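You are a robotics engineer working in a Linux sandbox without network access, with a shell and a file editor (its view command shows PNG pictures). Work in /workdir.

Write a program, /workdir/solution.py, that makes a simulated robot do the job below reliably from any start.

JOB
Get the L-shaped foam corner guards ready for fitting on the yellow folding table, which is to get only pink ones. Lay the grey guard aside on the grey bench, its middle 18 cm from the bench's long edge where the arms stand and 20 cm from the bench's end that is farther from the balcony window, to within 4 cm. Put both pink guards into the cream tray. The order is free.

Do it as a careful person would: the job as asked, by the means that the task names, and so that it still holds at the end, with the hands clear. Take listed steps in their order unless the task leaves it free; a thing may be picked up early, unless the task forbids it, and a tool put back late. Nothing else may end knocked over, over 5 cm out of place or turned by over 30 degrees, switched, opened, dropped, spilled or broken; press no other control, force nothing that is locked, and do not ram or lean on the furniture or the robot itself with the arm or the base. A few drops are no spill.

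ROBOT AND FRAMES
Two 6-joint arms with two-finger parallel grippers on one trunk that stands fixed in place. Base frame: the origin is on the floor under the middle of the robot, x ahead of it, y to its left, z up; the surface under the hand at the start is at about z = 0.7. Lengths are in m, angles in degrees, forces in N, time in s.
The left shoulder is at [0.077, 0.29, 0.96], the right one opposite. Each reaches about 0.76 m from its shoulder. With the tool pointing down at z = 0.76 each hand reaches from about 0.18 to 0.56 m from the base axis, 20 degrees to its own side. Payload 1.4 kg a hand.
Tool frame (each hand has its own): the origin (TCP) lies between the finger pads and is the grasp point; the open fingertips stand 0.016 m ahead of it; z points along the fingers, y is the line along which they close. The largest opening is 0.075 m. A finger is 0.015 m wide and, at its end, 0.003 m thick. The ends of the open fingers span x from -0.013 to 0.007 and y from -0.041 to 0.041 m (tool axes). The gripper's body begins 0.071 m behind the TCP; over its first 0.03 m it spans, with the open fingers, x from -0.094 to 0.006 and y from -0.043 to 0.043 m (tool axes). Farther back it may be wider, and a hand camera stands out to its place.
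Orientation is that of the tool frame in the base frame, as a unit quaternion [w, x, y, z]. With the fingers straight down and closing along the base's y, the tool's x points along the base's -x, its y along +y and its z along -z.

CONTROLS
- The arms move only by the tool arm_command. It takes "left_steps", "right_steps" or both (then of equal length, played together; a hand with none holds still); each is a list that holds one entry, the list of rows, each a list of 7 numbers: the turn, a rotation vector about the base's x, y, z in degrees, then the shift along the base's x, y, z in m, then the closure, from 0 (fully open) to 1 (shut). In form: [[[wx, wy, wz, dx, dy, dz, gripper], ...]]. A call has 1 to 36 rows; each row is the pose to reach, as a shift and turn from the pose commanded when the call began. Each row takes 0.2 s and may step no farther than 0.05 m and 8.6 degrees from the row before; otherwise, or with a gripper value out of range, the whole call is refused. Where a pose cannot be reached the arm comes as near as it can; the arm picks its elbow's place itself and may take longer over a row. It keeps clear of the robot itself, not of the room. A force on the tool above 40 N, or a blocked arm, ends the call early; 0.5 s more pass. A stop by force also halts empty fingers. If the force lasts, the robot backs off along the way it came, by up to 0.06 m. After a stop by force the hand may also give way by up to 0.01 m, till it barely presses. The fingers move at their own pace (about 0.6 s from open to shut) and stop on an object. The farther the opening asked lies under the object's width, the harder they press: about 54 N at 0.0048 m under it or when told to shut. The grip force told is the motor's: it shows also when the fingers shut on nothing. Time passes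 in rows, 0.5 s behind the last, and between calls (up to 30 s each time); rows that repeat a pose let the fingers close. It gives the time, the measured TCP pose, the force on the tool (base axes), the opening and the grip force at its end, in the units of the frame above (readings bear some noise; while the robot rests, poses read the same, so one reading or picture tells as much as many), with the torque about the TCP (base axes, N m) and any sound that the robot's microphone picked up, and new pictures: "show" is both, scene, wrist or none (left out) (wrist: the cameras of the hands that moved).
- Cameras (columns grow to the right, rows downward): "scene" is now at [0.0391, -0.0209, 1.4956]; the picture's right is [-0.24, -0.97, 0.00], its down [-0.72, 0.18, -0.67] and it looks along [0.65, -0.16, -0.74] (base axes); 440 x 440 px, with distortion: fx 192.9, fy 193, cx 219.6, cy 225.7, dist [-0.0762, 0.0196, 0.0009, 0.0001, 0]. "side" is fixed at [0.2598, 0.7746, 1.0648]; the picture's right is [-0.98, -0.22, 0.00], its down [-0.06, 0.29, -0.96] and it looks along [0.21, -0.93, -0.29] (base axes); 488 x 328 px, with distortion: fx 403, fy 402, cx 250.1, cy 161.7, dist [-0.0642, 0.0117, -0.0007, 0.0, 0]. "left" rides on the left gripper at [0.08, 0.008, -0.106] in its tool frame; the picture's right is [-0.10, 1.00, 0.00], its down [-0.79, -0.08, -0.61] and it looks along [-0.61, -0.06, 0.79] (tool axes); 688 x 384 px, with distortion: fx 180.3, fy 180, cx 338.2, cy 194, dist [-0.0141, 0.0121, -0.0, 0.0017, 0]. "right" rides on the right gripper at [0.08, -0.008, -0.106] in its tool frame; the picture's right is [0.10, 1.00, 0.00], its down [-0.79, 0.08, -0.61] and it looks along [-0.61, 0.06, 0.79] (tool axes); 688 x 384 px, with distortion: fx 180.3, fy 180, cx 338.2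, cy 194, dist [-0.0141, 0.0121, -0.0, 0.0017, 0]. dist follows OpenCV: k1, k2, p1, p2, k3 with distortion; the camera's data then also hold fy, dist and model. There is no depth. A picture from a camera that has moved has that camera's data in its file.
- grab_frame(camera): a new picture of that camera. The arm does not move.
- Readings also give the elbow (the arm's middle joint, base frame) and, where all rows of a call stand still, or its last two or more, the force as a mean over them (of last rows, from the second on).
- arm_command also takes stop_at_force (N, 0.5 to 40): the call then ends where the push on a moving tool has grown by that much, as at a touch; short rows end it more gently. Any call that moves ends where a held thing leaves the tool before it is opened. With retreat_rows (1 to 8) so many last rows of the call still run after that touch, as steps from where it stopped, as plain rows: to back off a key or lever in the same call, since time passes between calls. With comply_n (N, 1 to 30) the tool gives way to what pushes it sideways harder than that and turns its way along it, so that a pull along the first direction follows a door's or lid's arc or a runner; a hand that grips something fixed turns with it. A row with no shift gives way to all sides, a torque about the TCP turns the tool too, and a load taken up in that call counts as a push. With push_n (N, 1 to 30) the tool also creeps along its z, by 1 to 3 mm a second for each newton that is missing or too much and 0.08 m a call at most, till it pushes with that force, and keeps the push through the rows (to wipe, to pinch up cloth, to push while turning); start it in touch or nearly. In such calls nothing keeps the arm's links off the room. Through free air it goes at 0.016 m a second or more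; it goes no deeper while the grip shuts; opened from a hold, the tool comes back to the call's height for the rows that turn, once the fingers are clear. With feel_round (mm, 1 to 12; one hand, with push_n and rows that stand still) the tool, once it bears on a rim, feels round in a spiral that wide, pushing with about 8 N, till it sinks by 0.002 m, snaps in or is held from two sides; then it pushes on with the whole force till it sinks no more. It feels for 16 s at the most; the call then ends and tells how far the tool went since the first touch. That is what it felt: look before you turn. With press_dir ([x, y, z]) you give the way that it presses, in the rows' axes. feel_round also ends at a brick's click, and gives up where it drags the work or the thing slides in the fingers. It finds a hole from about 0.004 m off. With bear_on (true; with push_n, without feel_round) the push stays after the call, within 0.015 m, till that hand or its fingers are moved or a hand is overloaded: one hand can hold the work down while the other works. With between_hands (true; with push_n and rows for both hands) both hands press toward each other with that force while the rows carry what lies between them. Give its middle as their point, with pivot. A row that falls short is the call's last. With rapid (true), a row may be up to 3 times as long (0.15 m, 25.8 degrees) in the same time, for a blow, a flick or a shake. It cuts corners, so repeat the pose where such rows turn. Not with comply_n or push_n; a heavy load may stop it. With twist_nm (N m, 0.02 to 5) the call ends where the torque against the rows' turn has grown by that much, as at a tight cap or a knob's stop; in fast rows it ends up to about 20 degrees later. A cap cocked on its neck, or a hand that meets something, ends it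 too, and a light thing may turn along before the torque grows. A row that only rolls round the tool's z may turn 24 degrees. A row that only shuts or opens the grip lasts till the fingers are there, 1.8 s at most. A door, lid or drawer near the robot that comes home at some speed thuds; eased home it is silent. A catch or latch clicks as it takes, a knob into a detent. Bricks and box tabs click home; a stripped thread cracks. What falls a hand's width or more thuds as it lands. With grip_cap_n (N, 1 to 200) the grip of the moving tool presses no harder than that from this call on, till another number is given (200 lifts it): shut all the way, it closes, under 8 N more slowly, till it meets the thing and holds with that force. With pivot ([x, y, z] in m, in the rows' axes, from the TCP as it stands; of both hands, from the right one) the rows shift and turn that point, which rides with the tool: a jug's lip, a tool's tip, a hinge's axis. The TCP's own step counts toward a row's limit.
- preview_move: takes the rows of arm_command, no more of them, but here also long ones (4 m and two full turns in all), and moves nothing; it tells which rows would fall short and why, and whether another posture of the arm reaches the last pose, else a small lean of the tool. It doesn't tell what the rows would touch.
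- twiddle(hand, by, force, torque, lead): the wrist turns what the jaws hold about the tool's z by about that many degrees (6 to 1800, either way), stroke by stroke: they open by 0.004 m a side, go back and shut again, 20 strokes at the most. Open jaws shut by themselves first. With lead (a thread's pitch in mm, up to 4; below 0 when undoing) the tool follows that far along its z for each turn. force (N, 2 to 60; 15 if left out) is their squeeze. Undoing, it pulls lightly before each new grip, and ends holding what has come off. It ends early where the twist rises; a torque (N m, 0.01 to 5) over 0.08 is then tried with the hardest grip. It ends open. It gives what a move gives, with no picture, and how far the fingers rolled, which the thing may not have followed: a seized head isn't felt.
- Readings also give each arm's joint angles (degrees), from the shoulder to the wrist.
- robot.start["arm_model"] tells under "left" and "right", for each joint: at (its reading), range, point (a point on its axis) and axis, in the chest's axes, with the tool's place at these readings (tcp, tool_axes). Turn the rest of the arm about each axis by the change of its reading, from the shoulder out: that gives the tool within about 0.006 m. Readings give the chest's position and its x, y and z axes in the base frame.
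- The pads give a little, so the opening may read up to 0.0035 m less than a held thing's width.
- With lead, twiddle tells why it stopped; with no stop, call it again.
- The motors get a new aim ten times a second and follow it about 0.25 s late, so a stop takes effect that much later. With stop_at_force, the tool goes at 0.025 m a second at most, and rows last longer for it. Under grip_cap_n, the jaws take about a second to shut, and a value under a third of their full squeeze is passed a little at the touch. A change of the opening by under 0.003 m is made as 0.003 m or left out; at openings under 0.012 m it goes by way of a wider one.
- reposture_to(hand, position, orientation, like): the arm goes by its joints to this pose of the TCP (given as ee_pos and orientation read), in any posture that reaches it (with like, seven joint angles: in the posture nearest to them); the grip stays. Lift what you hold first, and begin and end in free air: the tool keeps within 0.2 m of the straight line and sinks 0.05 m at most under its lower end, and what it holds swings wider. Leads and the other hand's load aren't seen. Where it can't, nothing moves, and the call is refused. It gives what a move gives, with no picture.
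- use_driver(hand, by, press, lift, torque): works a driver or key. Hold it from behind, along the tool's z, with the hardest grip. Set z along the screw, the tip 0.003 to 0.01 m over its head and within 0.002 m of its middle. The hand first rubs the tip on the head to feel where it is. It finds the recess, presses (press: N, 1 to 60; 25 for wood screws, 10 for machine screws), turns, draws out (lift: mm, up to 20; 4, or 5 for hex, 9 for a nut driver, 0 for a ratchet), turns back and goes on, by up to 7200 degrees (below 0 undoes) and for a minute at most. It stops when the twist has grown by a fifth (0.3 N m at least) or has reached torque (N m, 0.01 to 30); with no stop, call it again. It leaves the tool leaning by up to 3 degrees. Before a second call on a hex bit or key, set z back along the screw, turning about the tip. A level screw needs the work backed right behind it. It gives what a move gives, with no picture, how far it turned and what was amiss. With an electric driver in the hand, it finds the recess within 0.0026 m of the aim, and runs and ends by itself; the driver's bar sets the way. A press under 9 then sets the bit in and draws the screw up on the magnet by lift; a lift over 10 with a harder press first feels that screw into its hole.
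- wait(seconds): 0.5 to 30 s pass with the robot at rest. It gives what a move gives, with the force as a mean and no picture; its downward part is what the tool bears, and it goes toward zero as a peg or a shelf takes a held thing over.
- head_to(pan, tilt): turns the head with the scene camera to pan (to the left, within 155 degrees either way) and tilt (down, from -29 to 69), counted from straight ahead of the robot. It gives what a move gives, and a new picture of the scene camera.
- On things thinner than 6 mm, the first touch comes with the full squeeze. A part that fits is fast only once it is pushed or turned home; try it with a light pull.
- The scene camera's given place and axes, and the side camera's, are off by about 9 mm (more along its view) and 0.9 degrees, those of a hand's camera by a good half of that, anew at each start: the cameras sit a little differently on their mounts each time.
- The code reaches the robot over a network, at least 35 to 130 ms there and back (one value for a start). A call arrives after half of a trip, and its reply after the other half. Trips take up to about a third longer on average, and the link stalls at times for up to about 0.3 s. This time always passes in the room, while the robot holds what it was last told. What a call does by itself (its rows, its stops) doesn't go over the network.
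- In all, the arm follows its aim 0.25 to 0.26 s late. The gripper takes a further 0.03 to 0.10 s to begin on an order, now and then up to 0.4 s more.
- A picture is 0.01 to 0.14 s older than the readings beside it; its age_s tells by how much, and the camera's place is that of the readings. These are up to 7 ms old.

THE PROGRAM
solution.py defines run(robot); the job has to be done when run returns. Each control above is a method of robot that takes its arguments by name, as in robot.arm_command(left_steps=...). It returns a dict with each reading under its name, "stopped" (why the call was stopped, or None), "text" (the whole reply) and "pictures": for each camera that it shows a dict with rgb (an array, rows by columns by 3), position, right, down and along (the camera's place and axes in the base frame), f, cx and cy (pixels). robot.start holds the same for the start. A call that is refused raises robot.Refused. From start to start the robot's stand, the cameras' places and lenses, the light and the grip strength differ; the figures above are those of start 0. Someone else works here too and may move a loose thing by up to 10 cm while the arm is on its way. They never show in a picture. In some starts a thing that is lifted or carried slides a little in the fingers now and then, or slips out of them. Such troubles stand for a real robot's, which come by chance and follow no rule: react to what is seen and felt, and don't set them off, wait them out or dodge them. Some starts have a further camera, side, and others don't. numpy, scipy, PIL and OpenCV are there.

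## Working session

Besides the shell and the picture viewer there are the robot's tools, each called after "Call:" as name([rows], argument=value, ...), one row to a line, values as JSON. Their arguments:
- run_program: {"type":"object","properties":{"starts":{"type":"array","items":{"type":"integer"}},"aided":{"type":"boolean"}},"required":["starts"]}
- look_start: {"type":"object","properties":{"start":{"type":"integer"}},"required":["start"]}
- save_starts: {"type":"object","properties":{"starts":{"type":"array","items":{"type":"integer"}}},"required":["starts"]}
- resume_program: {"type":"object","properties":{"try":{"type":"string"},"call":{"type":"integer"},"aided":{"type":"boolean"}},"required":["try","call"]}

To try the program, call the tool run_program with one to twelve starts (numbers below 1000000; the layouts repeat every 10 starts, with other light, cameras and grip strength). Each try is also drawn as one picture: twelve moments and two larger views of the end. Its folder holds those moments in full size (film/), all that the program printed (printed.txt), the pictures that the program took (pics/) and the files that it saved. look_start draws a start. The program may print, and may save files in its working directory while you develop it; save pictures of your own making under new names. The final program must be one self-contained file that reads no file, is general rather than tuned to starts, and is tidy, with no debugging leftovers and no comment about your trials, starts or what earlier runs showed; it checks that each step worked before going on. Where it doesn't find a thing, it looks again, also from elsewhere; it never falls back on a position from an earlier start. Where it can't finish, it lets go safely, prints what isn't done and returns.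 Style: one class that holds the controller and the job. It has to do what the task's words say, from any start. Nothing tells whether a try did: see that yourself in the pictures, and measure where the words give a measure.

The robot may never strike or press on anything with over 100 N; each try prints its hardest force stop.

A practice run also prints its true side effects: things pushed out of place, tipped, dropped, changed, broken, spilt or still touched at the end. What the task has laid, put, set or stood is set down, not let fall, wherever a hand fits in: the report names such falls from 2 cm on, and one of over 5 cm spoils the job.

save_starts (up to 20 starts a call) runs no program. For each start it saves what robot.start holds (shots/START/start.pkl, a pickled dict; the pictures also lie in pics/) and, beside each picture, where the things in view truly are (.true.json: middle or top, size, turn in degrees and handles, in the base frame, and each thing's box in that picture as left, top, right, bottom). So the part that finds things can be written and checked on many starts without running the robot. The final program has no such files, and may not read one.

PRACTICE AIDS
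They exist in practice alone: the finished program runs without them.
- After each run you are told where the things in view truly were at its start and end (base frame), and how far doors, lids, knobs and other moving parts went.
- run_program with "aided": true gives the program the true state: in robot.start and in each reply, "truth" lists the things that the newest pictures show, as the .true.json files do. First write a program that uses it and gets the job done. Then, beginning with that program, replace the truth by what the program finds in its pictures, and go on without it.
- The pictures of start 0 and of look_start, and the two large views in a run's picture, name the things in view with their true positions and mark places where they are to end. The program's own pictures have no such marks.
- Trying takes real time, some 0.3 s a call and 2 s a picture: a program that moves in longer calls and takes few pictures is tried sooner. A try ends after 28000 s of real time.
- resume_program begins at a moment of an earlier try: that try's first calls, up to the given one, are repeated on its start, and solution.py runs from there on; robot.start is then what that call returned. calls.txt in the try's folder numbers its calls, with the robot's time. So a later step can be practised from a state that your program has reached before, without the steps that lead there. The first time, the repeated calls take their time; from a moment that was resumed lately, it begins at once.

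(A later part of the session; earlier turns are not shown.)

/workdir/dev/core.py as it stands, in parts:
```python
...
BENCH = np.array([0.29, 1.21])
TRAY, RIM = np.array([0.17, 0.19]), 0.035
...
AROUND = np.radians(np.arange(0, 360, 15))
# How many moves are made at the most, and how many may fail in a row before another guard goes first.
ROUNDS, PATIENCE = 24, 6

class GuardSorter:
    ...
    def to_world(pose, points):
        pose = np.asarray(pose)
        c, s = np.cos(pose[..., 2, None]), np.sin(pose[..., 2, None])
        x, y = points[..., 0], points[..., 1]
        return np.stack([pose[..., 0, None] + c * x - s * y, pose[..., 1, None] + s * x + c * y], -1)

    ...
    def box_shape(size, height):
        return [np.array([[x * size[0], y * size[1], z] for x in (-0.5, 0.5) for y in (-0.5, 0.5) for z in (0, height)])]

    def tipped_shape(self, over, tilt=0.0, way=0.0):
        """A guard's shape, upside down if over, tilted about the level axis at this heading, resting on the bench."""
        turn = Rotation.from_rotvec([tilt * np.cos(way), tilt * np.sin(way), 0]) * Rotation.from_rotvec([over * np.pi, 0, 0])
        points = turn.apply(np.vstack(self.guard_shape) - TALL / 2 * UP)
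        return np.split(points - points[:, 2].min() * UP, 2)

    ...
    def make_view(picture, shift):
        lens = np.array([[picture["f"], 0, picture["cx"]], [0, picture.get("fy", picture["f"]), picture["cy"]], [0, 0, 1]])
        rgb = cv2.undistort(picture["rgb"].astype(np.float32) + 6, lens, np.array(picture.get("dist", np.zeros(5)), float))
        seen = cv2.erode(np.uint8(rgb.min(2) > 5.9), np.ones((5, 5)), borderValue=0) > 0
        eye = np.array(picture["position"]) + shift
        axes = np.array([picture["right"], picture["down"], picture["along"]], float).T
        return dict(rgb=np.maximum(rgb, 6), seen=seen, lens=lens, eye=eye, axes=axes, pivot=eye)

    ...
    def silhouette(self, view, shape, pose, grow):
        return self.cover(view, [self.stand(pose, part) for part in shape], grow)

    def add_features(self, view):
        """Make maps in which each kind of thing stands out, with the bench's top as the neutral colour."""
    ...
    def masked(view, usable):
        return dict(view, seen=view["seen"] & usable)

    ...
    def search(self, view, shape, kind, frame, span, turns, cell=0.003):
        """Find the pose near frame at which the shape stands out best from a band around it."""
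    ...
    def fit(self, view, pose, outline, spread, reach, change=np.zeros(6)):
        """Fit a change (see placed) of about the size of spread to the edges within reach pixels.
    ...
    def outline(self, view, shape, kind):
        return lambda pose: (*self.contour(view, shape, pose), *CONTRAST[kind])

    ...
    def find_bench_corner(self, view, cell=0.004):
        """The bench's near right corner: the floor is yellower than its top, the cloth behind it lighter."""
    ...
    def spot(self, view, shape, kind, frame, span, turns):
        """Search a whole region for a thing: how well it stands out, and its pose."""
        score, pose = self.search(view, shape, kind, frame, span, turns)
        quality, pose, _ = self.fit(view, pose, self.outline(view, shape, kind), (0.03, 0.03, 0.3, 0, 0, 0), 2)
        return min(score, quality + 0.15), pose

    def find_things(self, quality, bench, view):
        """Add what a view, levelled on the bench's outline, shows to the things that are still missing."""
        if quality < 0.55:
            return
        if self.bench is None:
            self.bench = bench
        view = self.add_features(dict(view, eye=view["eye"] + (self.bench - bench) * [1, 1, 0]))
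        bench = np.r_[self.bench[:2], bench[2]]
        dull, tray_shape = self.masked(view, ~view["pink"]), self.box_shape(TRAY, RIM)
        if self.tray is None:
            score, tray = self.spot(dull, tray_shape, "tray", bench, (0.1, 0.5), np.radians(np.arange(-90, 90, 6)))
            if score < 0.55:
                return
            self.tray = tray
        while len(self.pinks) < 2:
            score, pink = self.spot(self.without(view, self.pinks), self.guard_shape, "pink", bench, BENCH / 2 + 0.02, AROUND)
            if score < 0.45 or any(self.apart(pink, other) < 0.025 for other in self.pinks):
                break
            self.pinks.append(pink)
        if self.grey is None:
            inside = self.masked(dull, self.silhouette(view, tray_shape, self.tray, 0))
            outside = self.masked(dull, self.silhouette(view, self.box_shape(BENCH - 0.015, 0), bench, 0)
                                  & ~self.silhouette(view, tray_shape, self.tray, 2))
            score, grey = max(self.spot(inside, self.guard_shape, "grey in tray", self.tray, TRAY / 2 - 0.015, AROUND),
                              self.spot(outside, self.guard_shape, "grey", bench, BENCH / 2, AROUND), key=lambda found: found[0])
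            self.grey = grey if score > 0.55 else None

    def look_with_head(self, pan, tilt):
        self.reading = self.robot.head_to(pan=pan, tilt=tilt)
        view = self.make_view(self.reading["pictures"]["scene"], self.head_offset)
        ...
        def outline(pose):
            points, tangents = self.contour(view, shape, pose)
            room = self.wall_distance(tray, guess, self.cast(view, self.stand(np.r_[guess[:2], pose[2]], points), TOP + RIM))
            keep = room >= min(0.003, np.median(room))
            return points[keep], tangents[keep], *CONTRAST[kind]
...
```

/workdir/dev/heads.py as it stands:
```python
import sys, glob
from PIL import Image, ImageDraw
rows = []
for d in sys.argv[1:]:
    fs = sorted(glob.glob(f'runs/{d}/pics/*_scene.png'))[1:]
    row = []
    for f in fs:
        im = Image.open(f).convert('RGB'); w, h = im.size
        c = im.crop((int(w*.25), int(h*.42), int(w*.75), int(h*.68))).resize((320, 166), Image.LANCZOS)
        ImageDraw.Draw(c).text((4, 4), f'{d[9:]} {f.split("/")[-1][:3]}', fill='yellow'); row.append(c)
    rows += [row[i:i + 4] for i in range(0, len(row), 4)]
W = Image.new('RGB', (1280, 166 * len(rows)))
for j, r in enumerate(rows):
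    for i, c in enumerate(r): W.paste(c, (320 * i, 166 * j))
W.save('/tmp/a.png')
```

View /tmp/a.png

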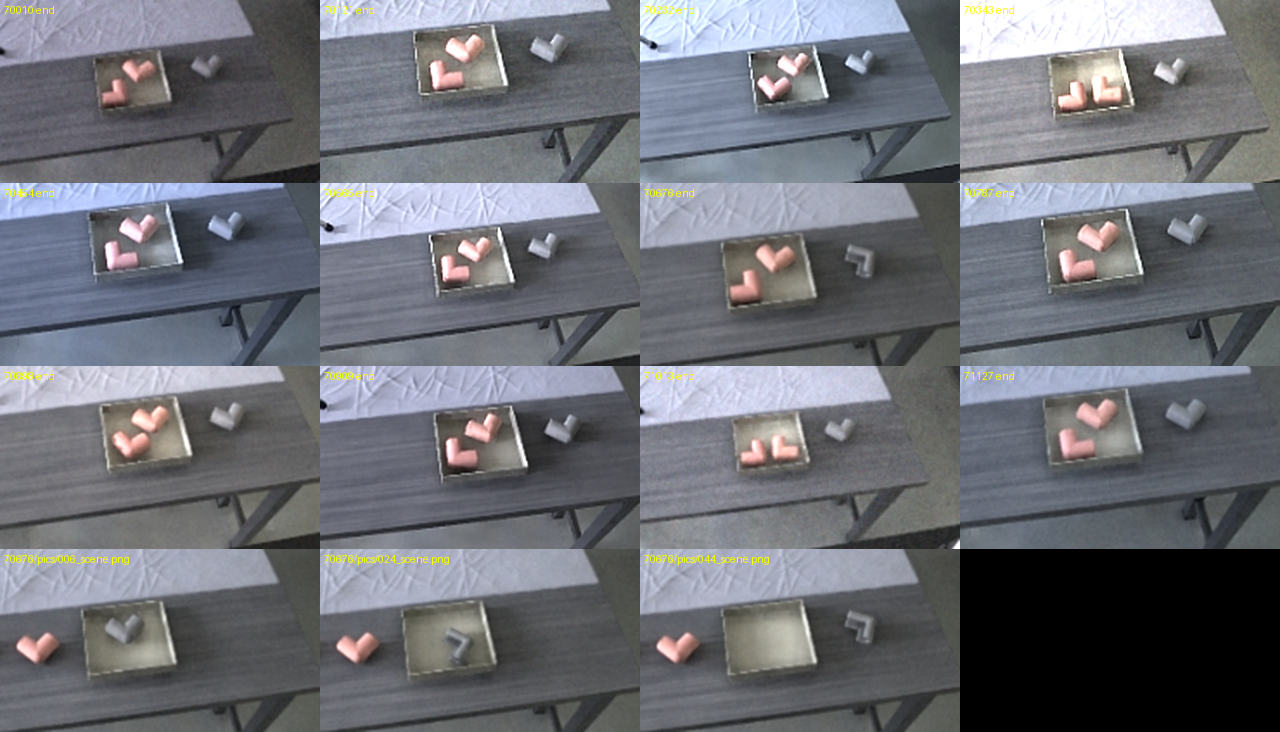

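Call:
run_program(starts=[810004,820115,830226,840337,850448,860559,870660,880771,890882,900993,910101,920218], aided=false)

```text
start 810004: the program ran to its end; ended at 159 s after 65 calls; force stops 0; side effects: none; picture: runs/049_start810004/film.png
truly, at the start (base frame, m): spare corner guard middle [0.562, -0.08, 0.719], turned -90.0 degrees; grey bench top [0.515, 0.105, 0.7], turned -90.0 degrees; corner guard middle [0.542, 0.12, 0.717], turned -90.0 degrees; guard tray middle [0.54, -0.08, 0.717], turned -90.0 degrees; corner guard middle [0.562, 0.28, 0.717], turned -90.0 degrees
truly, at the end (base frame, m): spare corner guard middle [0.546, -0.302, 0.717], turned -90.0 degrees; grey bench top [0.515, 0.105, 0.7], turned -90.0 degrees; corner guard middle [0.499, -0.047, 0.719], turned -119.0 degrees; guard tray middle [0.54, -0.08, 0.717], turned -90.0 degrees; corner guard middle [0.561, -0.106, 0.719], turned -79.0 degrees
Done: the grey guard lies aside and both pink guards are in the tray.

start 820115: the program ran to its end; ended at 158 s after 66 calls; force stops 0; side effects: none; picture: runs/049_start820115/film.png
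truly, at the start (base frame, m): spare corner guard middle [0.512, -0.13, 0.719], turned -90.0 degrees; grey bench top [0.465, 0.055, 0.7], turned -90.0 degrees; corner guard middle [0.492, 0.07, 0.717], turned -90.0 degrees; guard tray middle [0.49, -0.13, 0.717], turned -90.0 degrees; corner guard middle [0.512, 0.23, 0.717], turned -90.0 degrees
truly, at the end (base frame, m): spare corner guard middle [0.502, -0.333, 0.717], turned -83.0 degrees; grey bench top [0.465, 0.055, 0.7], turned -90.0 degrees; corner guard middle [0.464, -0.078, 0.719], turned -142.0 degrees; guard tray middle [0.49, -0.13, 0.717], turned -90.0 degrees; corner guard middle [0.518, -0.153, 0.719], turned -89.0 degrees
truly, parts that move: inner table legs turns from 0 (shut) to 60 (open) degrees: -0 at the start, -0 to -0 on the way, -0 at the end
Done: the grey guard lies aside and both pink guards are in the tray.

start 830226: the program ran to its end; ended at 159 s after 66 calls; force stops 0; side effects: none; picture: runs/049_start830226/film.png
truly, at the start (base frame, m): spare corner guard middle [0.512, -0.08, 0.719], turned -90.0 degrees; grey bench top [0.465, 0.105, 0.7], turned -90.0 degrees; corner guard middle [0.492, 0.12, 0.717], turned -90.0 degrees; guard tray middle [0.49, -0.08, 0.717], turned -90.0 degrees; corner guard middle [0.512, 0.28, 0.717], turned -90.0 degrees
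truly, at the end (base frame, m): spare corner guard middle [0.499, -0.288, 0.717], turned -91.0 degrees; grey bench top [0.465, 0.105, 0.7], turned -90.0 degrees; corner guard middle [0.452, -0.038, 0.719], turned -43.0 degrees; guard tray middle [0.492, -0.087, 0.717], turned -90.0 degrees; corner guard middle [0.525, -0.116, 0.719], turned -90.0 degrees
truly, parts that move: spray bottle trigger turns from 0 (shut) to 20 (open) degrees: -0 at the start, -0 to -0 on the way, -0 at the end; inner table legs turns from 0 (shut) to 60 (open) degrees: -0 at the start, -0 to -0 on the way, -0 at the end
Done: the grey guard lies aside and both pink guards are in the tray.

start 840337: the program ran to its end; ended at 161 s after 64 calls; force stops 0; side effects: none; picture: runs/049_start840337/film.png
truly, at the start (base frame, m): spare corner guard middle [0.562, -0.08, 0.719], turned -90.0 degrees; grey bench top [0.515, 0.105, 0.7], turned -90.0 degrees; corner guard middle [0.542, 0.12, 0.717], turned -90.0 degrees; guard tray middle [0.54, -0.08, 0.717], turned -90.0 degrees; corner guard middle [0.562, 0.28, 0.717], turned -90.0 degrees
truly, at the end (base frame, m): spare corner guard middle [0.553, -0.291, 0.717], turned -90.0 degrees; grey bench top [0.515, 0.105, 0.7], turned -90.0 degrees; corner guard middle [0.497, -0.042, 0.719], turned -131.0 degrees; guard tray middle [0.54, -0.08, 0.717], turned -90.0 degrees; corner guard middle [0.564, -0.102, 0.719], turned -90.0 degrees
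Done: the grey guard lies aside and both pink guards are in the tray.

start 850448: the program ran to its end; ended at 161 s after 68 calls; force stops 0; side effects: none; picture: runs/049_start850448/film.png
truly, at the start (base frame, m): spare corner guard middle [0.512, -0.13, 0.719], turned -90.0 degrees; grey bench top [0.465, 0.055, 0.7], turned -90.0 degrees; corner guard middle [0.492, 0.07, 0.717], turned -90.0 degrees; guard tray middle [0.49, -0.13, 0.717], turned -90.0 degrees; corner guard middle [0.512, 0.23, 0.717], turned -90.0 degrees
truly, at the end (base frame, m): spare corner guard middle [0.494, -0.342, 0.717], turned -89.0 degrees; grey bench top [0.465, 0.055, 0.7], turned -90.0 degrees; corner guard middle [0.445, -0.093, 0.719], turned -122.0 degrees; guard tray middle [0.489, -0.13, 0.717], turned -90.0 degrees; corner guard middle [0.516, -0.148, 0.719], turned -89.0 degrees
truly, parts that move: inner table legs turns from 0 (shut) to 60 (open) degrees: -0 at the start, -0 to -0 on the way, -0 at the end
Done: the grey guard lies aside and both pink guards are in the tray.

start 860559: the program ran to its end; ended at 161 s after 67 calls; force stops 0; side effects: none; picture: runs/049_start860559/film.png
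truly, at the start (base frame, m): spare corner guard middle [0.512, -0.13, 0.719], turned -90.0 degrees; grey bench top [0.465, 0.055, 0.7], turned -90.0 degrees; corner guard middle [0.492, 0.07, 0.717], turned -90.0 degrees; guard tray middle [0.49, -0.13, 0.717], turned -90.0 degrees; corner guard middle [0.512, 0.23, 0.717], turned -90.0 degrees
truly, at the end (base frame, m): spare corner guard middle [0.502, -0.339, 0.717], turned -82.0 degrees; grey bench top [0.465, 0.055, 0.7], turned -90.0 degrees; corner guard middle [0.464, -0.08, 0.719], turned -138.0 degrees; guard tray middle [0.49, -0.13, 0.717], turned -90.0 degrees; corner guard middle [0.517, -0.157, 0.719], turned -90.0 degrees
truly, parts that move: inner table legs turns from 0 (shut) to 60 (open) degrees: -0 at the start, -0 to -0 on the way, -0 at the end
Done: the grey guard lies aside and both pink guards are in the tray.

start 870660: the program ran to its end; ended at 126 s after 53 calls; force stops 0; side effects: none; picture: runs/049_start870660/film.png
truly, at the start (base frame, m): spare corner guard middle [0.512, -0.08, 0.719], turned -90.0 degrees; grey bench top [0.465, 0.105, 0.7], turned -90.0 degrees; corner guard middle [0.492, 0.12, 0.717], turned -90.0 degrees; guard tray middle [0.49, -0.08, 0.717], turned -90.0 degrees; corner guard middle [0.512, 0.28, 0.717], turned -90.0 degrees
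truly, at the end (base frame, m): spare corner guard middle [0.501, -0.301, 0.717], turned -92.0 degrees; grey bench top [0.465, 0.105, 0.7], turned -90.0 degrees; corner guard middle [0.452, -0.035, 0.719], turned -45.0 degrees; guard tray middle [0.488, -0.078, 0.717], turned -90.0 degrees; corner guard middle [0.454, -0.114, 0.719], turned -147.0 degrees
truly, parts that move: spray bottle trigger turns from 0 (shut) to 20 (open) degrees: -0 at the start, -0 to -0 on the way, -0 at the end; inner table legs turns from 0 (shut) to 60 (open) degrees: -0 at the start, -0 to -0 on the way, -0 at the end
Done: the grey guard lies aside and both pink guards are in the tray.

start 880771: the program ran to its end; ended at 166 s after 67 calls; force stops 0; side effects: none; picture: runs/049_start880771/film.png
truly, at the start (base frame, m): spare corner guard middle [0.562, -0.08, 0.719], turned -90.0 degrees; grey bench top [0.515, 0.105, 0.7], turned -90.0 degrees; corner guard middle [0.542, 0.12, 0.717], turned -90.0 degrees; guard tray middle [0.54, -0.08, 0.717], turned -90.0 degrees; corner guard middle [0.562, 0.28, 0.717], turned -90.0 degrees
truly, at the end (base frame, m): spare corner guard middle [0.545, -0.287, 0.717], turned -89.0 degrees; grey bench top [0.515, 0.105, 0.7], turned -90.0 degrees; corner guard middle [0.501, -0.044, 0.719], turned -132.0 degrees; guard tray middle [0.54, -0.081, 0.717], turned -90.0 degrees; corner guard middle [0.566, -0.11, 0.719], turned -56.0 degrees
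Done: the grey guard lies aside and both pink guards are in the tray.

start 890882: the program ran to its end; ended at 155 s after 65 calls; force stops 0; side effects: none; picture: runs/049_start890882/film.png
truly, at the start (base frame, m): spare corner guard middle [0.512, -0.13, 0.719], turned -90.0 degrees; grey bench top [0.465, 0.055, 0.7], turned -90.0 degrees; corner guard middle [0.492, 0.07, 0.717], turned -90.0 degrees; guard tray middle [0.49, -0.13, 0.717], turned -90.0 degrees; corner guard middle [0.512, 0.23, 0.717], turned -90.0 degrees
truly, at the end (base frame, m): spare corner guard middle [0.498, -0.364, 0.717], turned -89.0 degrees; grey bench top [0.465, 0.055, 0.7], turned -90.0 degrees; corner guard middle [0.458, -0.097, 0.719], turned -104.0 degrees; guard tray middle [0.491, -0.13, 0.717], turned -90.0 degrees; corner guard middle [0.521, -0.163, 0.719], turned -88.0 degrees
truly, parts that move: spray bottle trigger turns from 0 (shut) to 20 (open) degrees: -0 at the start, -0 to -0 on the way, -0 at the end; inner table legs turns from 0 (shut) to 60 (open) degrees: -0 at the start, -0 to -0 on the way, -0 at the end
Done: the grey guard lies aside and both pink guards are in the tray.

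start 900993: the program ran to its end; ended at 323 s after 129 calls; force stops 0; side effects: none; picture: runs/049_start900993/film.png
truly, at the start (base frame, m): spare corner guard middle [0.512, -0.08, 0.719], turned -90.0 degrees; grey bench top [0.465, 0.105, 0.7], turned -90.0 degrees; corner guard middle [0.492, 0.12, 0.717], turned -90.0 degrees; guard tray middle [0.49, -0.08, 0.717], turned -90.0 degrees; corner guard middle [0.512, 0.28, 0.717], turned -90.0 degrees
truly, at the end (base frame, m): spare corner guard middle [0.505, -0.294, 0.717], turned 173.0 degrees; grey bench top [0.465, 0.105, 0.7], turned -90.0 degrees; corner guard middle [0.451, -0.034, 0.719], turned -55.0 degrees; guard tray middle [0.488, -0.081, 0.717], turned -90.0 degrees; corner guard middle [0.459, -0.116, 0.719], turned -137.0 degrees
truly, parts that move: spray bottle trigger turns from 0 (shut) to 20 (open) degrees: -0 at the start, -0 to -0 on the way, -0 at the end
Not done: the grey guard was not found.

start 910101: the program ran to its end; ended at 161 s after 66 calls; force stops 0; side effects: none; picture: runs/049_start910101/film.png
truly, at the start (base frame, m): spare corner guard middle [0.562, -0.08, 0.719], turned -90.0 degrees; grey bench top [0.515, 0.105, 0.7], turned -90.0 degrees; corner guard middle [0.542, 0.12, 0.717], turned -90.0 degrees; guard tray middle [0.54, -0.08, 0.717], turned -90.0 degrees; corner guard middle [0.562, 0.28, 0.717], turned -90.0 degrees
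truly, at the end (base frame, m): spare corner guard middle [0.549, -0.292, 0.717], turned -87.0 degrees; grey bench top [0.515, 0.105, 0.7], turned -90.0 degrees; corner guard middle [0.496, -0.039, 0.719], turned -132.0 degrees; guard tray middle [0.54, -0.08, 0.717], turned -90.0 degrees; corner guard middle [0.568, -0.103, 0.719], turned -89.0 degrees
Done: the grey guard lies aside and both pink guards are in the tray.

start 920218: the program ran to its end; ended at 156 s after 66 calls; force stops 0; side effects: none; picture: runs/049_start920218/film.png
truly, at the start (base frame, m): spare corner guard middle [0.512, -0.13, 0.719], turned -90.0 degrees; grey bench top [0.465, 0.055, 0.7], turned -90.0 degrees; corner guard middle [0.492, 0.07, 0.717], turned -90.0 degrees; guard tray middle [0.49, -0.13, 0.717], turned -90.0 degrees; corner guard middle [0.512, 0.23, 0.717], turned -90.0 degrees
truly, at the end (base frame, m): spare corner guard middle [0.507, -0.343, 0.717], turned -88.0 degrees; grey bench top [0.465, 0.055, 0.7], turned -90.0 degrees; corner guard middle [0.457, -0.094, 0.719], turned -104.0 degrees; guard tray middle [0.49, -0.13, 0.717], turned -90.0 degrees; corner guard middle [0.518, -0.157, 0.719], turned -90.0 degrees
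Done: the grey guard lies aside and both pink guards are in the tray.
```

Call:
run_program(starts=[3340,4451,5562,6673,7784,8895,9906,12017,13128,15239,17342,19457], aided=false)

```text
start 3340: the program ran to its end; ended at 158 s after 66 calls; force stops 0; side effects: none; picture: runs/050_start3340/film.png
truly, at the start (base frame, m): spare corner guard middle [0.512, -0.08, 0.719], turned -90.0 degrees; grey bench top [0.465, 0.105, 0.7], turned -90.0 degrees; corner guard middle [0.492, 0.12, 0.717], turned -90.0 degrees; guard tray middle [0.49, -0.08, 0.717], turned -90.0 degrees; corner guard middle [0.512, 0.28, 0.717], turned -90.0 degrees
truly, at the end (base frame, m): spare corner guard middle [0.495, -0.303, 0.717], turned -93.0 degrees; grey bench top [0.465, 0.105, 0.7], turned -90.0 degrees; corner guard middle [0.451, -0.039, 0.719], turned -45.0 degrees; guard tray middle [0.49, -0.08, 0.717], turned -90.0 degrees; corner guard middle [0.509, -0.114, 0.719], turned -120.0 degrees
truly, parts that move: spray bottle trigger turns from 0 (shut) to 20 (open) degrees: -0 at the start, -0 to -0 on the way, -0 at the end; inner table legs turns from 0 (shut) to 60 (open) degrees: -0 at the start, -0 to -0 on the way, -0 at the end
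Done: the grey guard lies aside and both pink guards are in the tray.

start 4451: the program ran to its end; ended at 161 s after 65 calls; force stops 0; side effects: none; picture: runs/050_start4451/film.png
truly, at the start (base frame, m): spare corner guard middle [0.562, -0.08, 0.719], turned -90.0 degrees; grey bench top [0.515, 0.105, 0.7], turned -90.0 degrees; corner guard middle [0.542, 0.12, 0.717], turned -90.0 degrees; guard tray middle [0.54, -0.08, 0.717], turned -90.0 degrees; corner guard middle [0.562, 0.28, 0.717], turned -90.0 degrees
truly, at the end (base frame, m): spare corner guard middle [0.55, -0.295, 0.717], turned -87.0 degrees; grey bench top [0.515, 0.105, 0.7], turned -90.0 degrees; corner guard middle [0.498, -0.046, 0.719], turned -119.0 degrees; guard tray middle [0.54, -0.081, 0.717], turned -90.0 degrees; corner guard middle [0.568, -0.099, 0.719], turned -72.0 degrees
Done: the grey guard lies aside and both pink guards are in the tray.

start 5562: the program ran to its end; ended at 162 s after 67 calls; force stops 0; side effects: none; picture: runs/050_start5562/film.png
truly, at the start (base frame, m): spare corner guard middle [0.512, -0.13, 0.719], turned -90.0 degrees; grey bench top [0.465, 0.055, 0.7], turned -90.0 degrees; corner guard middle [0.492, 0.07, 0.717], turned -90.0 degrees; guard tray middle [0.49, -0.13, 0.717], turned -90.0 degrees; corner guard middle [0.512, 0.23, 0.717], turned -90.0 degrees
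truly, at the end (base frame, m): spare corner guard middle [0.503, -0.357, 0.717], turned -90.0 degrees; grey bench top [0.465, 0.055, 0.7], turned -90.0 degrees; corner guard middle [0.456, -0.092, 0.719], turned -104.0 degrees; guard tray middle [0.49, -0.13, 0.717], turned -90.0 degrees; corner guard middle [0.521, -0.156, 0.719], turned -89.0 degrees
truly, parts that move: spray bottle trigger turns from 0 (shut) to 20 (open) degrees: -0 at the start, -0 to -0 on the way, -0 at the end; inner table legs turns from 0 (shut) to 60 (open) degrees: -0 at the start, -0 to -0 on the way, -0 at the end
Done: the grey guard lies aside and both pink guards are in the tray.

start 6673: the program ran to its end; ended at 129 s after 53 calls; force stops 0; side effects: none; picture: runs/050_start6673/film.png
truly, at the start (base frame, m): spare corner guard middle [0.512, -0.08, 0.719], turned -90.0 degrees; grey bench top [0.465, 0.105, 0.7], turned -90.0 degrees; corner guard middle [0.492, 0.12, 0.717], turned -90.0 degrees; guard tray middle [0.49, -0.08, 0.717], turned -90.0 degrees; corner guard middle [0.512, 0.28, 0.717], turned -90.0 degrees
truly, at the end (base frame, m): spare corner guard middle [0.497, -0.291, 0.717], turned -87.0 degrees; grey bench top [0.465, 0.105, 0.7], turned -90.0 degrees; corner guard middle [0.452, -0.04, 0.719], turned -46.0 degrees; guard tray middle [0.49, -0.08, 0.717], turned -90.0 degrees; corner guard middle [0.457, -0.115, 0.719], turned -140.0 degrees
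Done: the grey guard lies aside and both pink guards are in the tray.

start 7784: the program ran to its end; ended at 162 s after 66 calls; force stops 0; side effects: none; picture: runs/050_start7784/film.png
truly, at the start (base frame, m): spare corner guard middle [0.562, -0.08, 0.719], turned -90.0 degrees; grey bench top [0.515, 0.105, 0.7], turned -90.0 degrees; corner guard middle [0.542, 0.12, 0.717], turned -90.0 degrees; guard tray middle [0.54, -0.08, 0.717], turned -90.0 degrees; corner guard middle [0.562, 0.28, 0.717], turned -90.0 degrees
truly, at the end (base frame, m): spare corner guard middle [0.547, -0.297, 0.717], turned -88.0 degrees; grey bench top [0.515, 0.105, 0.7], turned -90.0 degrees; corner guard middle [0.499, -0.043, 0.719], turned -132.0 degrees; guard tray middle [0.539, -0.081, 0.717], turned -90.0 degrees; corner guard middle [0.56, -0.117, 0.719], turned -56.0 degrees
Done: the grey guard lies aside and both pink guards are in the tray.

start 8895: the program ran to its end; ended at 162 s after 66 calls; force stops 0; side effects: none; picture: runs/050_start8895/film.png
truly, at the start (base frame, m): spare corner guard middle [0.512, -0.13, 0.719], turned -90.0 degrees; grey bench top [0.465, 0.055, 0.7], turned -90.0 degrees; corner guard middle [0.492, 0.07, 0.717], turned -90.0 degrees; guard tray middle [0.49, -0.13, 0.717], turned -90.0 degrees; corner guard middle [0.512, 0.23, 0.717], turned -90.0 degrees
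truly, at the end (base frame, m): spare corner guard middle [0.5, -0.332, 0.717], turned -84.0 degrees; grey bench top [0.465, 0.055, 0.7], turned -90.0 degrees; corner guard middle [0.461, -0.077, 0.719], turned -151.0 degrees; guard tray middle [0.49, -0.131, 0.717], turned -90.0 degrees; corner guard middle [0.515, -0.148, 0.719], turned -119.0 degrees
Done: the grey guard lies aside and both pink guards are in the tray.

start 9906: the program ran to its end; ended at 131 s after 53 calls; force stops 0; side effects: none; picture: runs/050_start9906/film.png
truly, at the start (base frame, m): spare corner guard middle [0.512, -0.08, 0.719], turned -90.0 degrees; grey bench top [0.465, 0.105, 0.7], turned -90.0 degrees; corner guard middle [0.492, 0.12, 0.717], turned -90.0 degrees; guard tray middle [0.49, -0.08, 0.717], turned -90.0 degrees; corner guard middle [0.512, 0.28, 0.717], turned -90.0 degrees
truly, at the end (base frame, m): spare corner guard middle [0.498, -0.293, 0.717], turned -89.0 degrees; grey bench top [0.465, 0.105, 0.7], turned -90.0 degrees; corner guard middle [0.457, -0.042, 0.719], turned -44.0 degrees; guard tray middle [0.492, -0.088, 0.717], turned -90.0 degrees; corner guard middle [0.461, -0.112, 0.719], turned -143.0 degrees
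truly, parts that move: inner table legs turns from 0 (shut) to 60 (open) degrees: -0 at the start, -0 to -0 on the way, -0 at the end
Done: the grey guard lies aside and both pink guards are in the tray.

start 12017: the program ran to its end; ended at 162 s after 66 calls; force stops 0; side effects: none; picture: runs/050_start12017/film.png
truly, at the start (base frame, m): spare corner guard middle [0.562, -0.08, 0.719], turned -90.0 degrees; grey bench top [0.515, 0.105, 0.7], turned -90.0 degrees; corner guard middle [0.542, 0.12, 0.717], turned -90.0 degrees; guard tray middle [0.54, -0.08, 0.717], turned -90.0 degrees; corner guard middle [0.562, 0.28, 0.717], turned -90.0 degrees
truly, at the end (base frame, m): spare corner guard middle [0.548, -0.304, 0.717], turned -88.0 degrees; grey bench top [0.515, 0.105, 0.7], turned -90.0 degrees; corner guard middle [0.487, -0.044, 0.719], turned -119.0 degrees; guard tray middle [0.523, -0.087, 0.717], turned -86.0 degrees; corner guard middle [0.554, -0.111, 0.719], turned -86.0 degrees
Done: the grey guard lies aside and both pink guards are in the tray.

start 13128: the program ran to its end; ended at 160 s after 67 calls; force stops 0; side effects: none; picture: runs/050_start13128/film.png
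truly, at the start (base frame, m): spare corner guard middle [0.512, -0.13, 0.719], turned -90.0 degrees; grey bench top [0.465, 0.055, 0.7], turned -90.0 degrees; corner guard middle [0.492, 0.07, 0.717], turned -90.0 degrees; guard tray middle [0.49, -0.13, 0.717], turned -90.0 degrees; corner guard middle [0.512, 0.23, 0.717], turned -90.0 degrees
truly, at the end (base frame, m): spare corner guard middle [0.497, -0.345, 0.717], turned -88.0 degrees; grey bench top [0.465, 0.055, 0.7], turned -90.0 degrees; corner guard middle [0.457, -0.082, 0.719], turned -136.0 degrees; guard tray middle [0.49, -0.13, 0.717], turned -90.0 degrees; corner guard middle [0.513, -0.15, 0.719], turned -88.0 degrees
Done: the grey guard lies aside and both pink guards are in the tray.

start 15239: the program ran to its end; ended at 160 s after 67 calls; force stops 0; side effects: none; picture: runs/050_start15239/film.png
truly, at the start (base frame, m): spare corner guard middle [0.512, -0.13, 0.719], turned -90.0 degrees; grey bench top [0.465, 0.055, 0.7], turned -90.0 degrees; corner guard middle [0.492, 0.07, 0.717], turned -90.0 degrees; guard tray middle [0.49, -0.13, 0.717], turned -90.0 degrees; corner guard middle [0.512, 0.23, 0.717], turned -90.0 degrees
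truly, at the end (base frame, m): spare corner guard middle [0.496, -0.339, 0.717], turned -85.0 degrees; grey bench top [0.465, 0.055, 0.7], turned -90.0 degrees; corner guard middle [0.462, -0.076, 0.719], turned -139.0 degrees; guard tray middle [0.49, -0.13, 0.717], turned -90.0 degrees; corner guard middle [0.523, -0.149, 0.719], turned -89.0 degrees
truly, parts that move: inner table legs turns from 0 (shut) to 60 (open) degrees: -0 at the start, -0 to -0 on the way, -0 at the end
Done: the grey guard lies aside and both pink guards are in the tray.

start 17342: the program ran to its end; ended at 673 s after 258 calls; force stops 0; side effects: none; picture: runs/050_start17342/film.png
truly, at the start (base frame, m): spare corner guard middle [0.512, -0.13, 0.719], turned -90.0 degrees; grey bench top [0.465, 0.055, 0.7], turned -90.0 degrees; corner guard middle [0.492, 0.07, 0.717], turned -90.0 degrees; guard tray middle [0.49, -0.13, 0.717], turned -90.0 degrees; corner guard middle [0.512, 0.23, 0.717], turned -90.0 degrees
truly, at the end (base frame, m): spare corner guard middle [0.498, -0.36, 0.717], turned -88.0 degrees; grey bench top [0.465, 0.055, 0.7], turned -90.0 degrees; corner guard middle [0.54, -0.097, 0.719], turned -131.0 degrees; guard tray middle [0.499, -0.14, 0.717], turned -87.0 degrees; corner guard middle [0.471, -0.159, 0.719], turned -86.0 degrees
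Done: the grey guard lies aside and both pink guards are in the tray.

start 19457: the program ran to its end; ended at 163 s after 66 calls; force stops 0; side effects: none; picture: runs/050_start19457/film.png
truly, at the start (base frame, m): spare corner guard middle [0.562, -0.08, 0.719], turned -90.0 degrees; grey bench top [0.515, 0.105, 0.7], turned -90.0 degrees; corner guard middle [0.542, 0.12, 0.717], turned -90.0 degrees; guard tray middle [0.54, -0.08, 0.717], turned -90.0 degrees; corner guard middle [0.562, 0.28, 0.717], turned -90.0 degrees
truly, at the end (base frame, m): spare corner guard middle [0.549, -0.297, 0.717], turned -87.0 degrees; grey bench top [0.515, 0.105, 0.7], turned -90.0 degrees; corner guard middle [0.488, -0.045, 0.719], turned -132.0 degrees; guard tray middle [0.539, -0.081, 0.717], turned -90.0 degrees; corner guard middle [0.553, -0.117, 0.719], turned -40.0 degrees
Done: the grey guard lies aside and both pink guards are in the tray.
```

```bash
cd /workdir && python dev/heads.py 049_start900993 && cp /tmp/a.png /tmp/b.png && python dev/heads.py 050_start17342 && grep head_to runs/049_start900993/calls.txt | awk '{printf "%s ",$1}'; echo; grep head_to runs/050_start17342/calls.txt | awk '{printf "%s ",$1}'; python -c "
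from PIL import Image
print(Image.open('/tmp/a.png').size, Image.open('/tmp/b.png').size)"
```

```text
1 2 5 19 32 46 61 62 63 64 65 89 90 91 92 93 117 118 119 120 121 
1 2 5 20 32 36 49 69 88 103 118 133 145 163 167 179 196 209 213 217 230 243 258 (1280, 996) (1280, 996)
```

View /tmp/b.png

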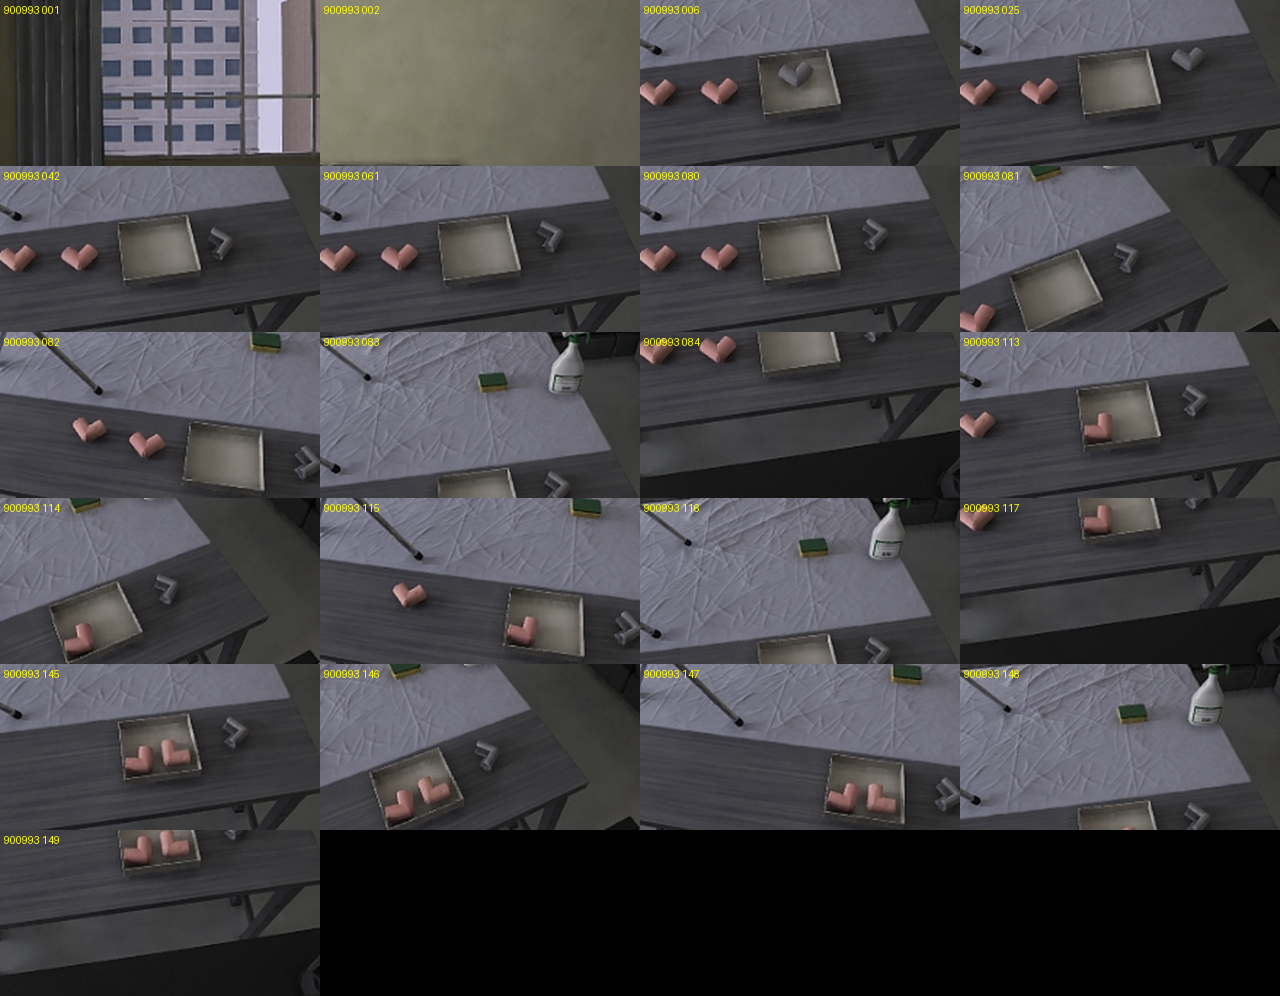

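View /tmp/a.png

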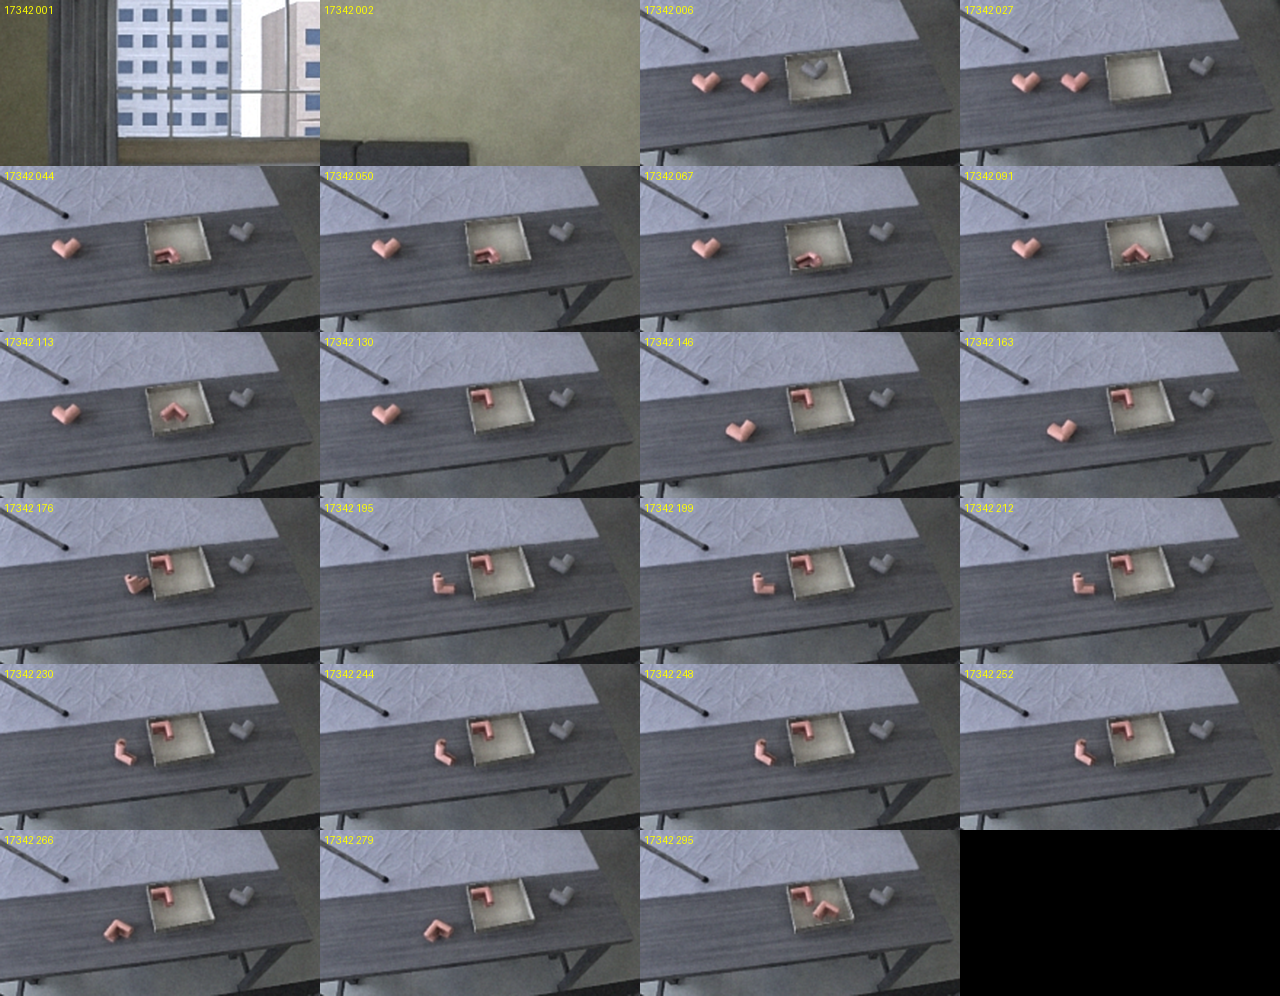

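```bash
cd /workdir && cat runs/049_start900993/pics/080_scene.json | head -c 900; echo; cat > dev/t45.py <<'EOF'
import sys, json, glob, pickle, types, numpy as np
from PIL import Image
sys.path.insert(0,'/workdir/dev')
import core
from core import *
start=pickle.load(open('/workdir/shots/0/start.pkl','rb'))
def sorter():
    return GuardSorter(types.SimpleNamespace(start=start))
def picture(f):
    j=json.load(open(f[:-4]+'.json')); j=j.get('camera',j)
    j['rgb']=np.array(Image.open(f).convert('RGB')); return j
def level(s,f):
    view=s.make_view(picture(f),np.zeros(3))
    corner=s.find_bench_corner(view)
    bench=np.r_[s.to_world(corner,BENCH[None]/2)[0],corner[2]]
    q,bench,view=s.fit(view,bench,s.bench_outline,(0.03,0.03,0.1,0.012,0.012,0.012),5)
    s.bench=bench
    view=s.add_features(view)
    dull,ts=s.masked(view,~view['pink']),s.box_shape(TRAY,RIM)
    _,s.tray=s.spot(dull,ts,'tray',bench,(0.1,0.5),np.radians(np.arange(-90,90,6)))
    outside=s.masked(dull,s.silhouette(view,s.box_shape(BENCH-0.015,0),bench,0)&~s.silhouette(view,ts,s.tray,2))
    return q,outside
if __name__=='__main__':
  for f in sys.argv[1:]:
    s=sorter(); q,out=level(s,f)
    line=f'{f[5:]:40s} bench {q:.2f}'
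    for over in (0,1):
        shape=s.tipped_shape(over)
        sc,pose=s.search(out,shape,'grey',s.bench,BENCH/2,AROUND)
        ql,pose,_=s.fit(out,pose,s.outline(out,shape,'grey'),(0.03,0.03,0.3,0,0,0),2)
        line+=f' | over {over}: {sc:.2f} {ql:.2f} [{pose[0]:.3f} {pose[1]:.3f} {np.degrees(pose[2]):.0f}]'
    print(line)
EOF
python dev/t45.py runs/049_start900993/pics/{006,025,042,061,080,081,082,083,113,114,145,146}_scene.png runs/048_start70676/pics/{006,044,100}_scene.png
```

```text
{"position": [0.0327, -0.0111, 1.4852], "right": [-0.1396, -0.9902, 0.0], "down": [-0.8108, 0.1143, -0.574], "along": [0.5684, -0.0801, -0.8189], "f": 237.6, "cx": 219.6, "cy": 225.7, "fy": 237.7, "dist": [-0.0762, 0.0196, 0.0009, 0.0001, 0], "model": "radial", "age_s": 0.09}
049_start900993/pics/006_scene.png       bench 0.97 | over 0: 0.36 0.22 [0.344 -0.092 340] | over 1: 0.39 0.26 [0.603 -0.224 185]
049_start900993/pics/025_scene.png       bench 0.95 | over 0: 0.64 0.83 [0.538 -0.271 -1] | over 1: 0.65 0.77 [0.540 -0.270 4]
049_start900993/pics/042_scene.png       bench 0.96 | over 0: 0.56 0.56 [0.485 -0.235 91] | over 1: 0.66 0.82 [0.484 -0.235 90]
049_start900993/pics/061_scene.png       bench 0.97 | over 0: 0.58 0.53 [0.505 -0.272 82] | over 1: 0.68 0.73 [0.503 -0.267 92]
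049_start900993/pics/080_scene.png       bench 0.97 | over 0: 0.53 0.52 [0.510 -0.282 70] | over 1: 0.62 0.83 [0.508 -0.280 83]
049_start900993/pics/081_scene.png       bench 0.96 | over 0: 0.51 0.45 [0.510 -0.285 70] | over 1: 0.58 0.66 [0.509 -0.282 82]
049_start900993/pics/082_scene.png       bench 0.94 | over 0: 0.53 0.62 [0.506 -0.279 81] | over 1: 0.62 0.80 [0.506 -0.280 84]
049_start900993/pics/083_scene.png       bench 0.97 | over 0: 0.53 0.45 [0.509 -0.284 70] | over 1: 0.63 0.80 [0.506 -0.281 83]
049_start900993/pics/113_scene.png       bench 0.93 | over 0: 0.52 0.47 [0.511 -0.282 69] | over 1: 0.61 0.73 [0.509 -0.281 83]
049_start900993/pics/114_scene.png       bench 0.96 | over 0: 0.53 0.53 [0.511 -0.285 73] | over 1: 0.61 0.74 [0.509 -0.281 82]
049_start900993/pics/145_scene.png       bench 0.96 | over 0: 0.53 0.41 [0.513 -0.283 69] | over 1: 0.61 0.65 [0.509 -0.281 83]
049_start900993/pics/146_scene.png       bench 0.97 | over 0: 0.54 0.43 [0.511 -0.285 72] | over 1: 0.62 0.69 [0.509 -0.282 82]
048_start70676/pics/006_scene.png        bench 0.90 | over 0: 0.46 0.45 [0.589 -0.213 312] | over 1: 0.49 0.44 [0.585 -0.221 39]
048_start70676/pics/044_scene.png        bench 0.88 | over 0: 0.62 0.71 [0.490 -0.288 107] | over 1: 0.72 0.77 [0.490 -0.288 110]
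048_start70676/pics/100_scene.png        bench 0.91 | over 0: 0.63 0.59 [0.491 -0.289 108] | over 1: 0.71 0.68 [0.491 -0.290 111]
```

```bash
cd /workdir && nproc && cat > dev/t46.py <<'EOF'
import sys, glob, numpy as np, json
sys.path.insert(0,'/workdir/dev')
from t45 import *
from multiprocessing import Pool
import cv2; cv2.setNumThreads(1)
def one(d):
    fs=[f for f in sorted(glob.glob(d+'/pics/*_scene.png'))[1:] if json.load(open(f[:-4]+'.json'))['along'][2]<-0.5]
    res=[]
    for f in (fs[0],fs[-1]):
        s=sorter(); q,out=level(s,f)
        res.append([s.spot(out,s.tipped_shape(o),'grey',s.bench,BENCH/2,AROUND)[0] for o in (0,1)])
    return d,res
if __name__=='__main__':
    ds=sorted(glob.glob('runs/04[1278]_*')+glob.glob('runs/049_*')+glob.glob('runs/050_*'))
    with Pool(4) as p: r=p.map(one,ds)
    a=np.array([x[1] for x in r])
    print(len(a))
    print('no grey, upright',np.sort(a[:,0,0])[-8:].round(2),'flipped',np.sort(a[:,0,1])[-8:].round(2))
    print('grey, upright',np.sort(a[:,1,0])[:8].round(2),'flipped',np.sort(a[:,1,1])[:8].round(2))
EOF
time python dev/t46.py
```

```text
2
66
no grey, upright [0.47 0.47 0.47 0.48 0.48 0.48 0.48 0.49] flipped [0.48 0.49 0.49 0.49 0.5  0.52 0.52 0.53]
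grey, upright [0.51 0.63 0.63 0.63 0.64 0.64 0.65 0.65] flipped [0.62 0.63 0.63 0.63 0.63 0.63 0.63 0.63]
real	0m49.586s
user	1m17.003s
sys	0m0.692s
```

```bash
cd /workdir && python - <<'EOF'
p='dev/core.py'
s=open(p).read()
def rep(old,new):
    global s
    assert s.count(old)==1,(s.count(old),old)
    s=s.replace(old,new)
rep('''        if self.grey is None:
            inside = self.masked(dull, self.silhouette(view, tray_shape, self.tray, 0))
            outside = self.masked(dull, self.silhouette(view, self.box_shape(BENCH - 0.015, 0), bench, 0)
                                  & ~self.silhouette(view, tray_shape, self.tray, 2))
            score, grey = max(self.spot(inside, self.guard_shape, "grey in tray", self.tray, TRAY / 2 - 0.015, AROUND),
                              self.spot(outside, self.guard_shape, "grey", bench, BENCH / 2, AROUND), key=lambda found: found[0])
            self.grey = grey if score > 0.55 else None
''','''        inside = self.masked(dull, self.silhouette(view, tray_shape, self.tray, 0))
        outside = self.masked(dull, self.silhouette(view, self.box_shape(BENCH - 0.015, 0), bench, 0)
                              & ~self.silhouette(view, tray_shape, self.tray, 2))
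        for shape in map(self.tipped_shape, (0, 1)):
            if self.grey is None:
                score, grey = max(self.spot(inside, shape, "grey in tray", self.tray, TRAY / 2 - 0.015, AROUND),
                                  self.spot(outside, shape, "grey", bench, BENCH / 2, AROUND), key=lambda found: found[0])
                self.grey = grey if score > 0.55 else None
''')
rep("ROUNDS, PATIENCE = 24, 6","ROUNDS, PATIENCE = 40, 6")
open(p,'w').write(s)
EOF
cat dev/core.py dev/wrap.py > solution.py && python -m py_compile solution.py && echo ok
```

```text
ok
```

Call:
resume_program(try="runs/050_start17342", call=163, aided=true)

```text
start 17342: the program ran to its end; ended at 1064 s after 262 calls; force stops 0; side effects: none; picture: runs/051_start17342/film.png
truly, at the start (base frame, m): spare corner guard middle [0.512, -0.13, 0.719], turned -90.0 degrees; grey bench top [0.465, 0.055, 0.7], turned -90.0 degrees; corner guard middle [0.492, 0.07, 0.717], turned -90.0 degrees; guard tray middle [0.49, -0.13, 0.717], turned -90.0 degrees; corner guard middle [0.512, 0.23, 0.717], turned -90.0 degrees
truly, at the end (base frame, m): spare corner guard middle [0.498, -0.36, 0.717], turned -88.0 degrees; grey bench top [0.465, 0.055, 0.7], turned -90.0 degrees; corner guard middle [0.538, -0.098, 0.719], turned -133.0 degrees; guard tray middle [0.496, -0.14, 0.717], turned -89.0 degrees; corner guard middle [0.469, -0.171, 0.719], turned 151.0 degrees
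Done: the grey guard lies aside and both pink guards are in the tray.
```

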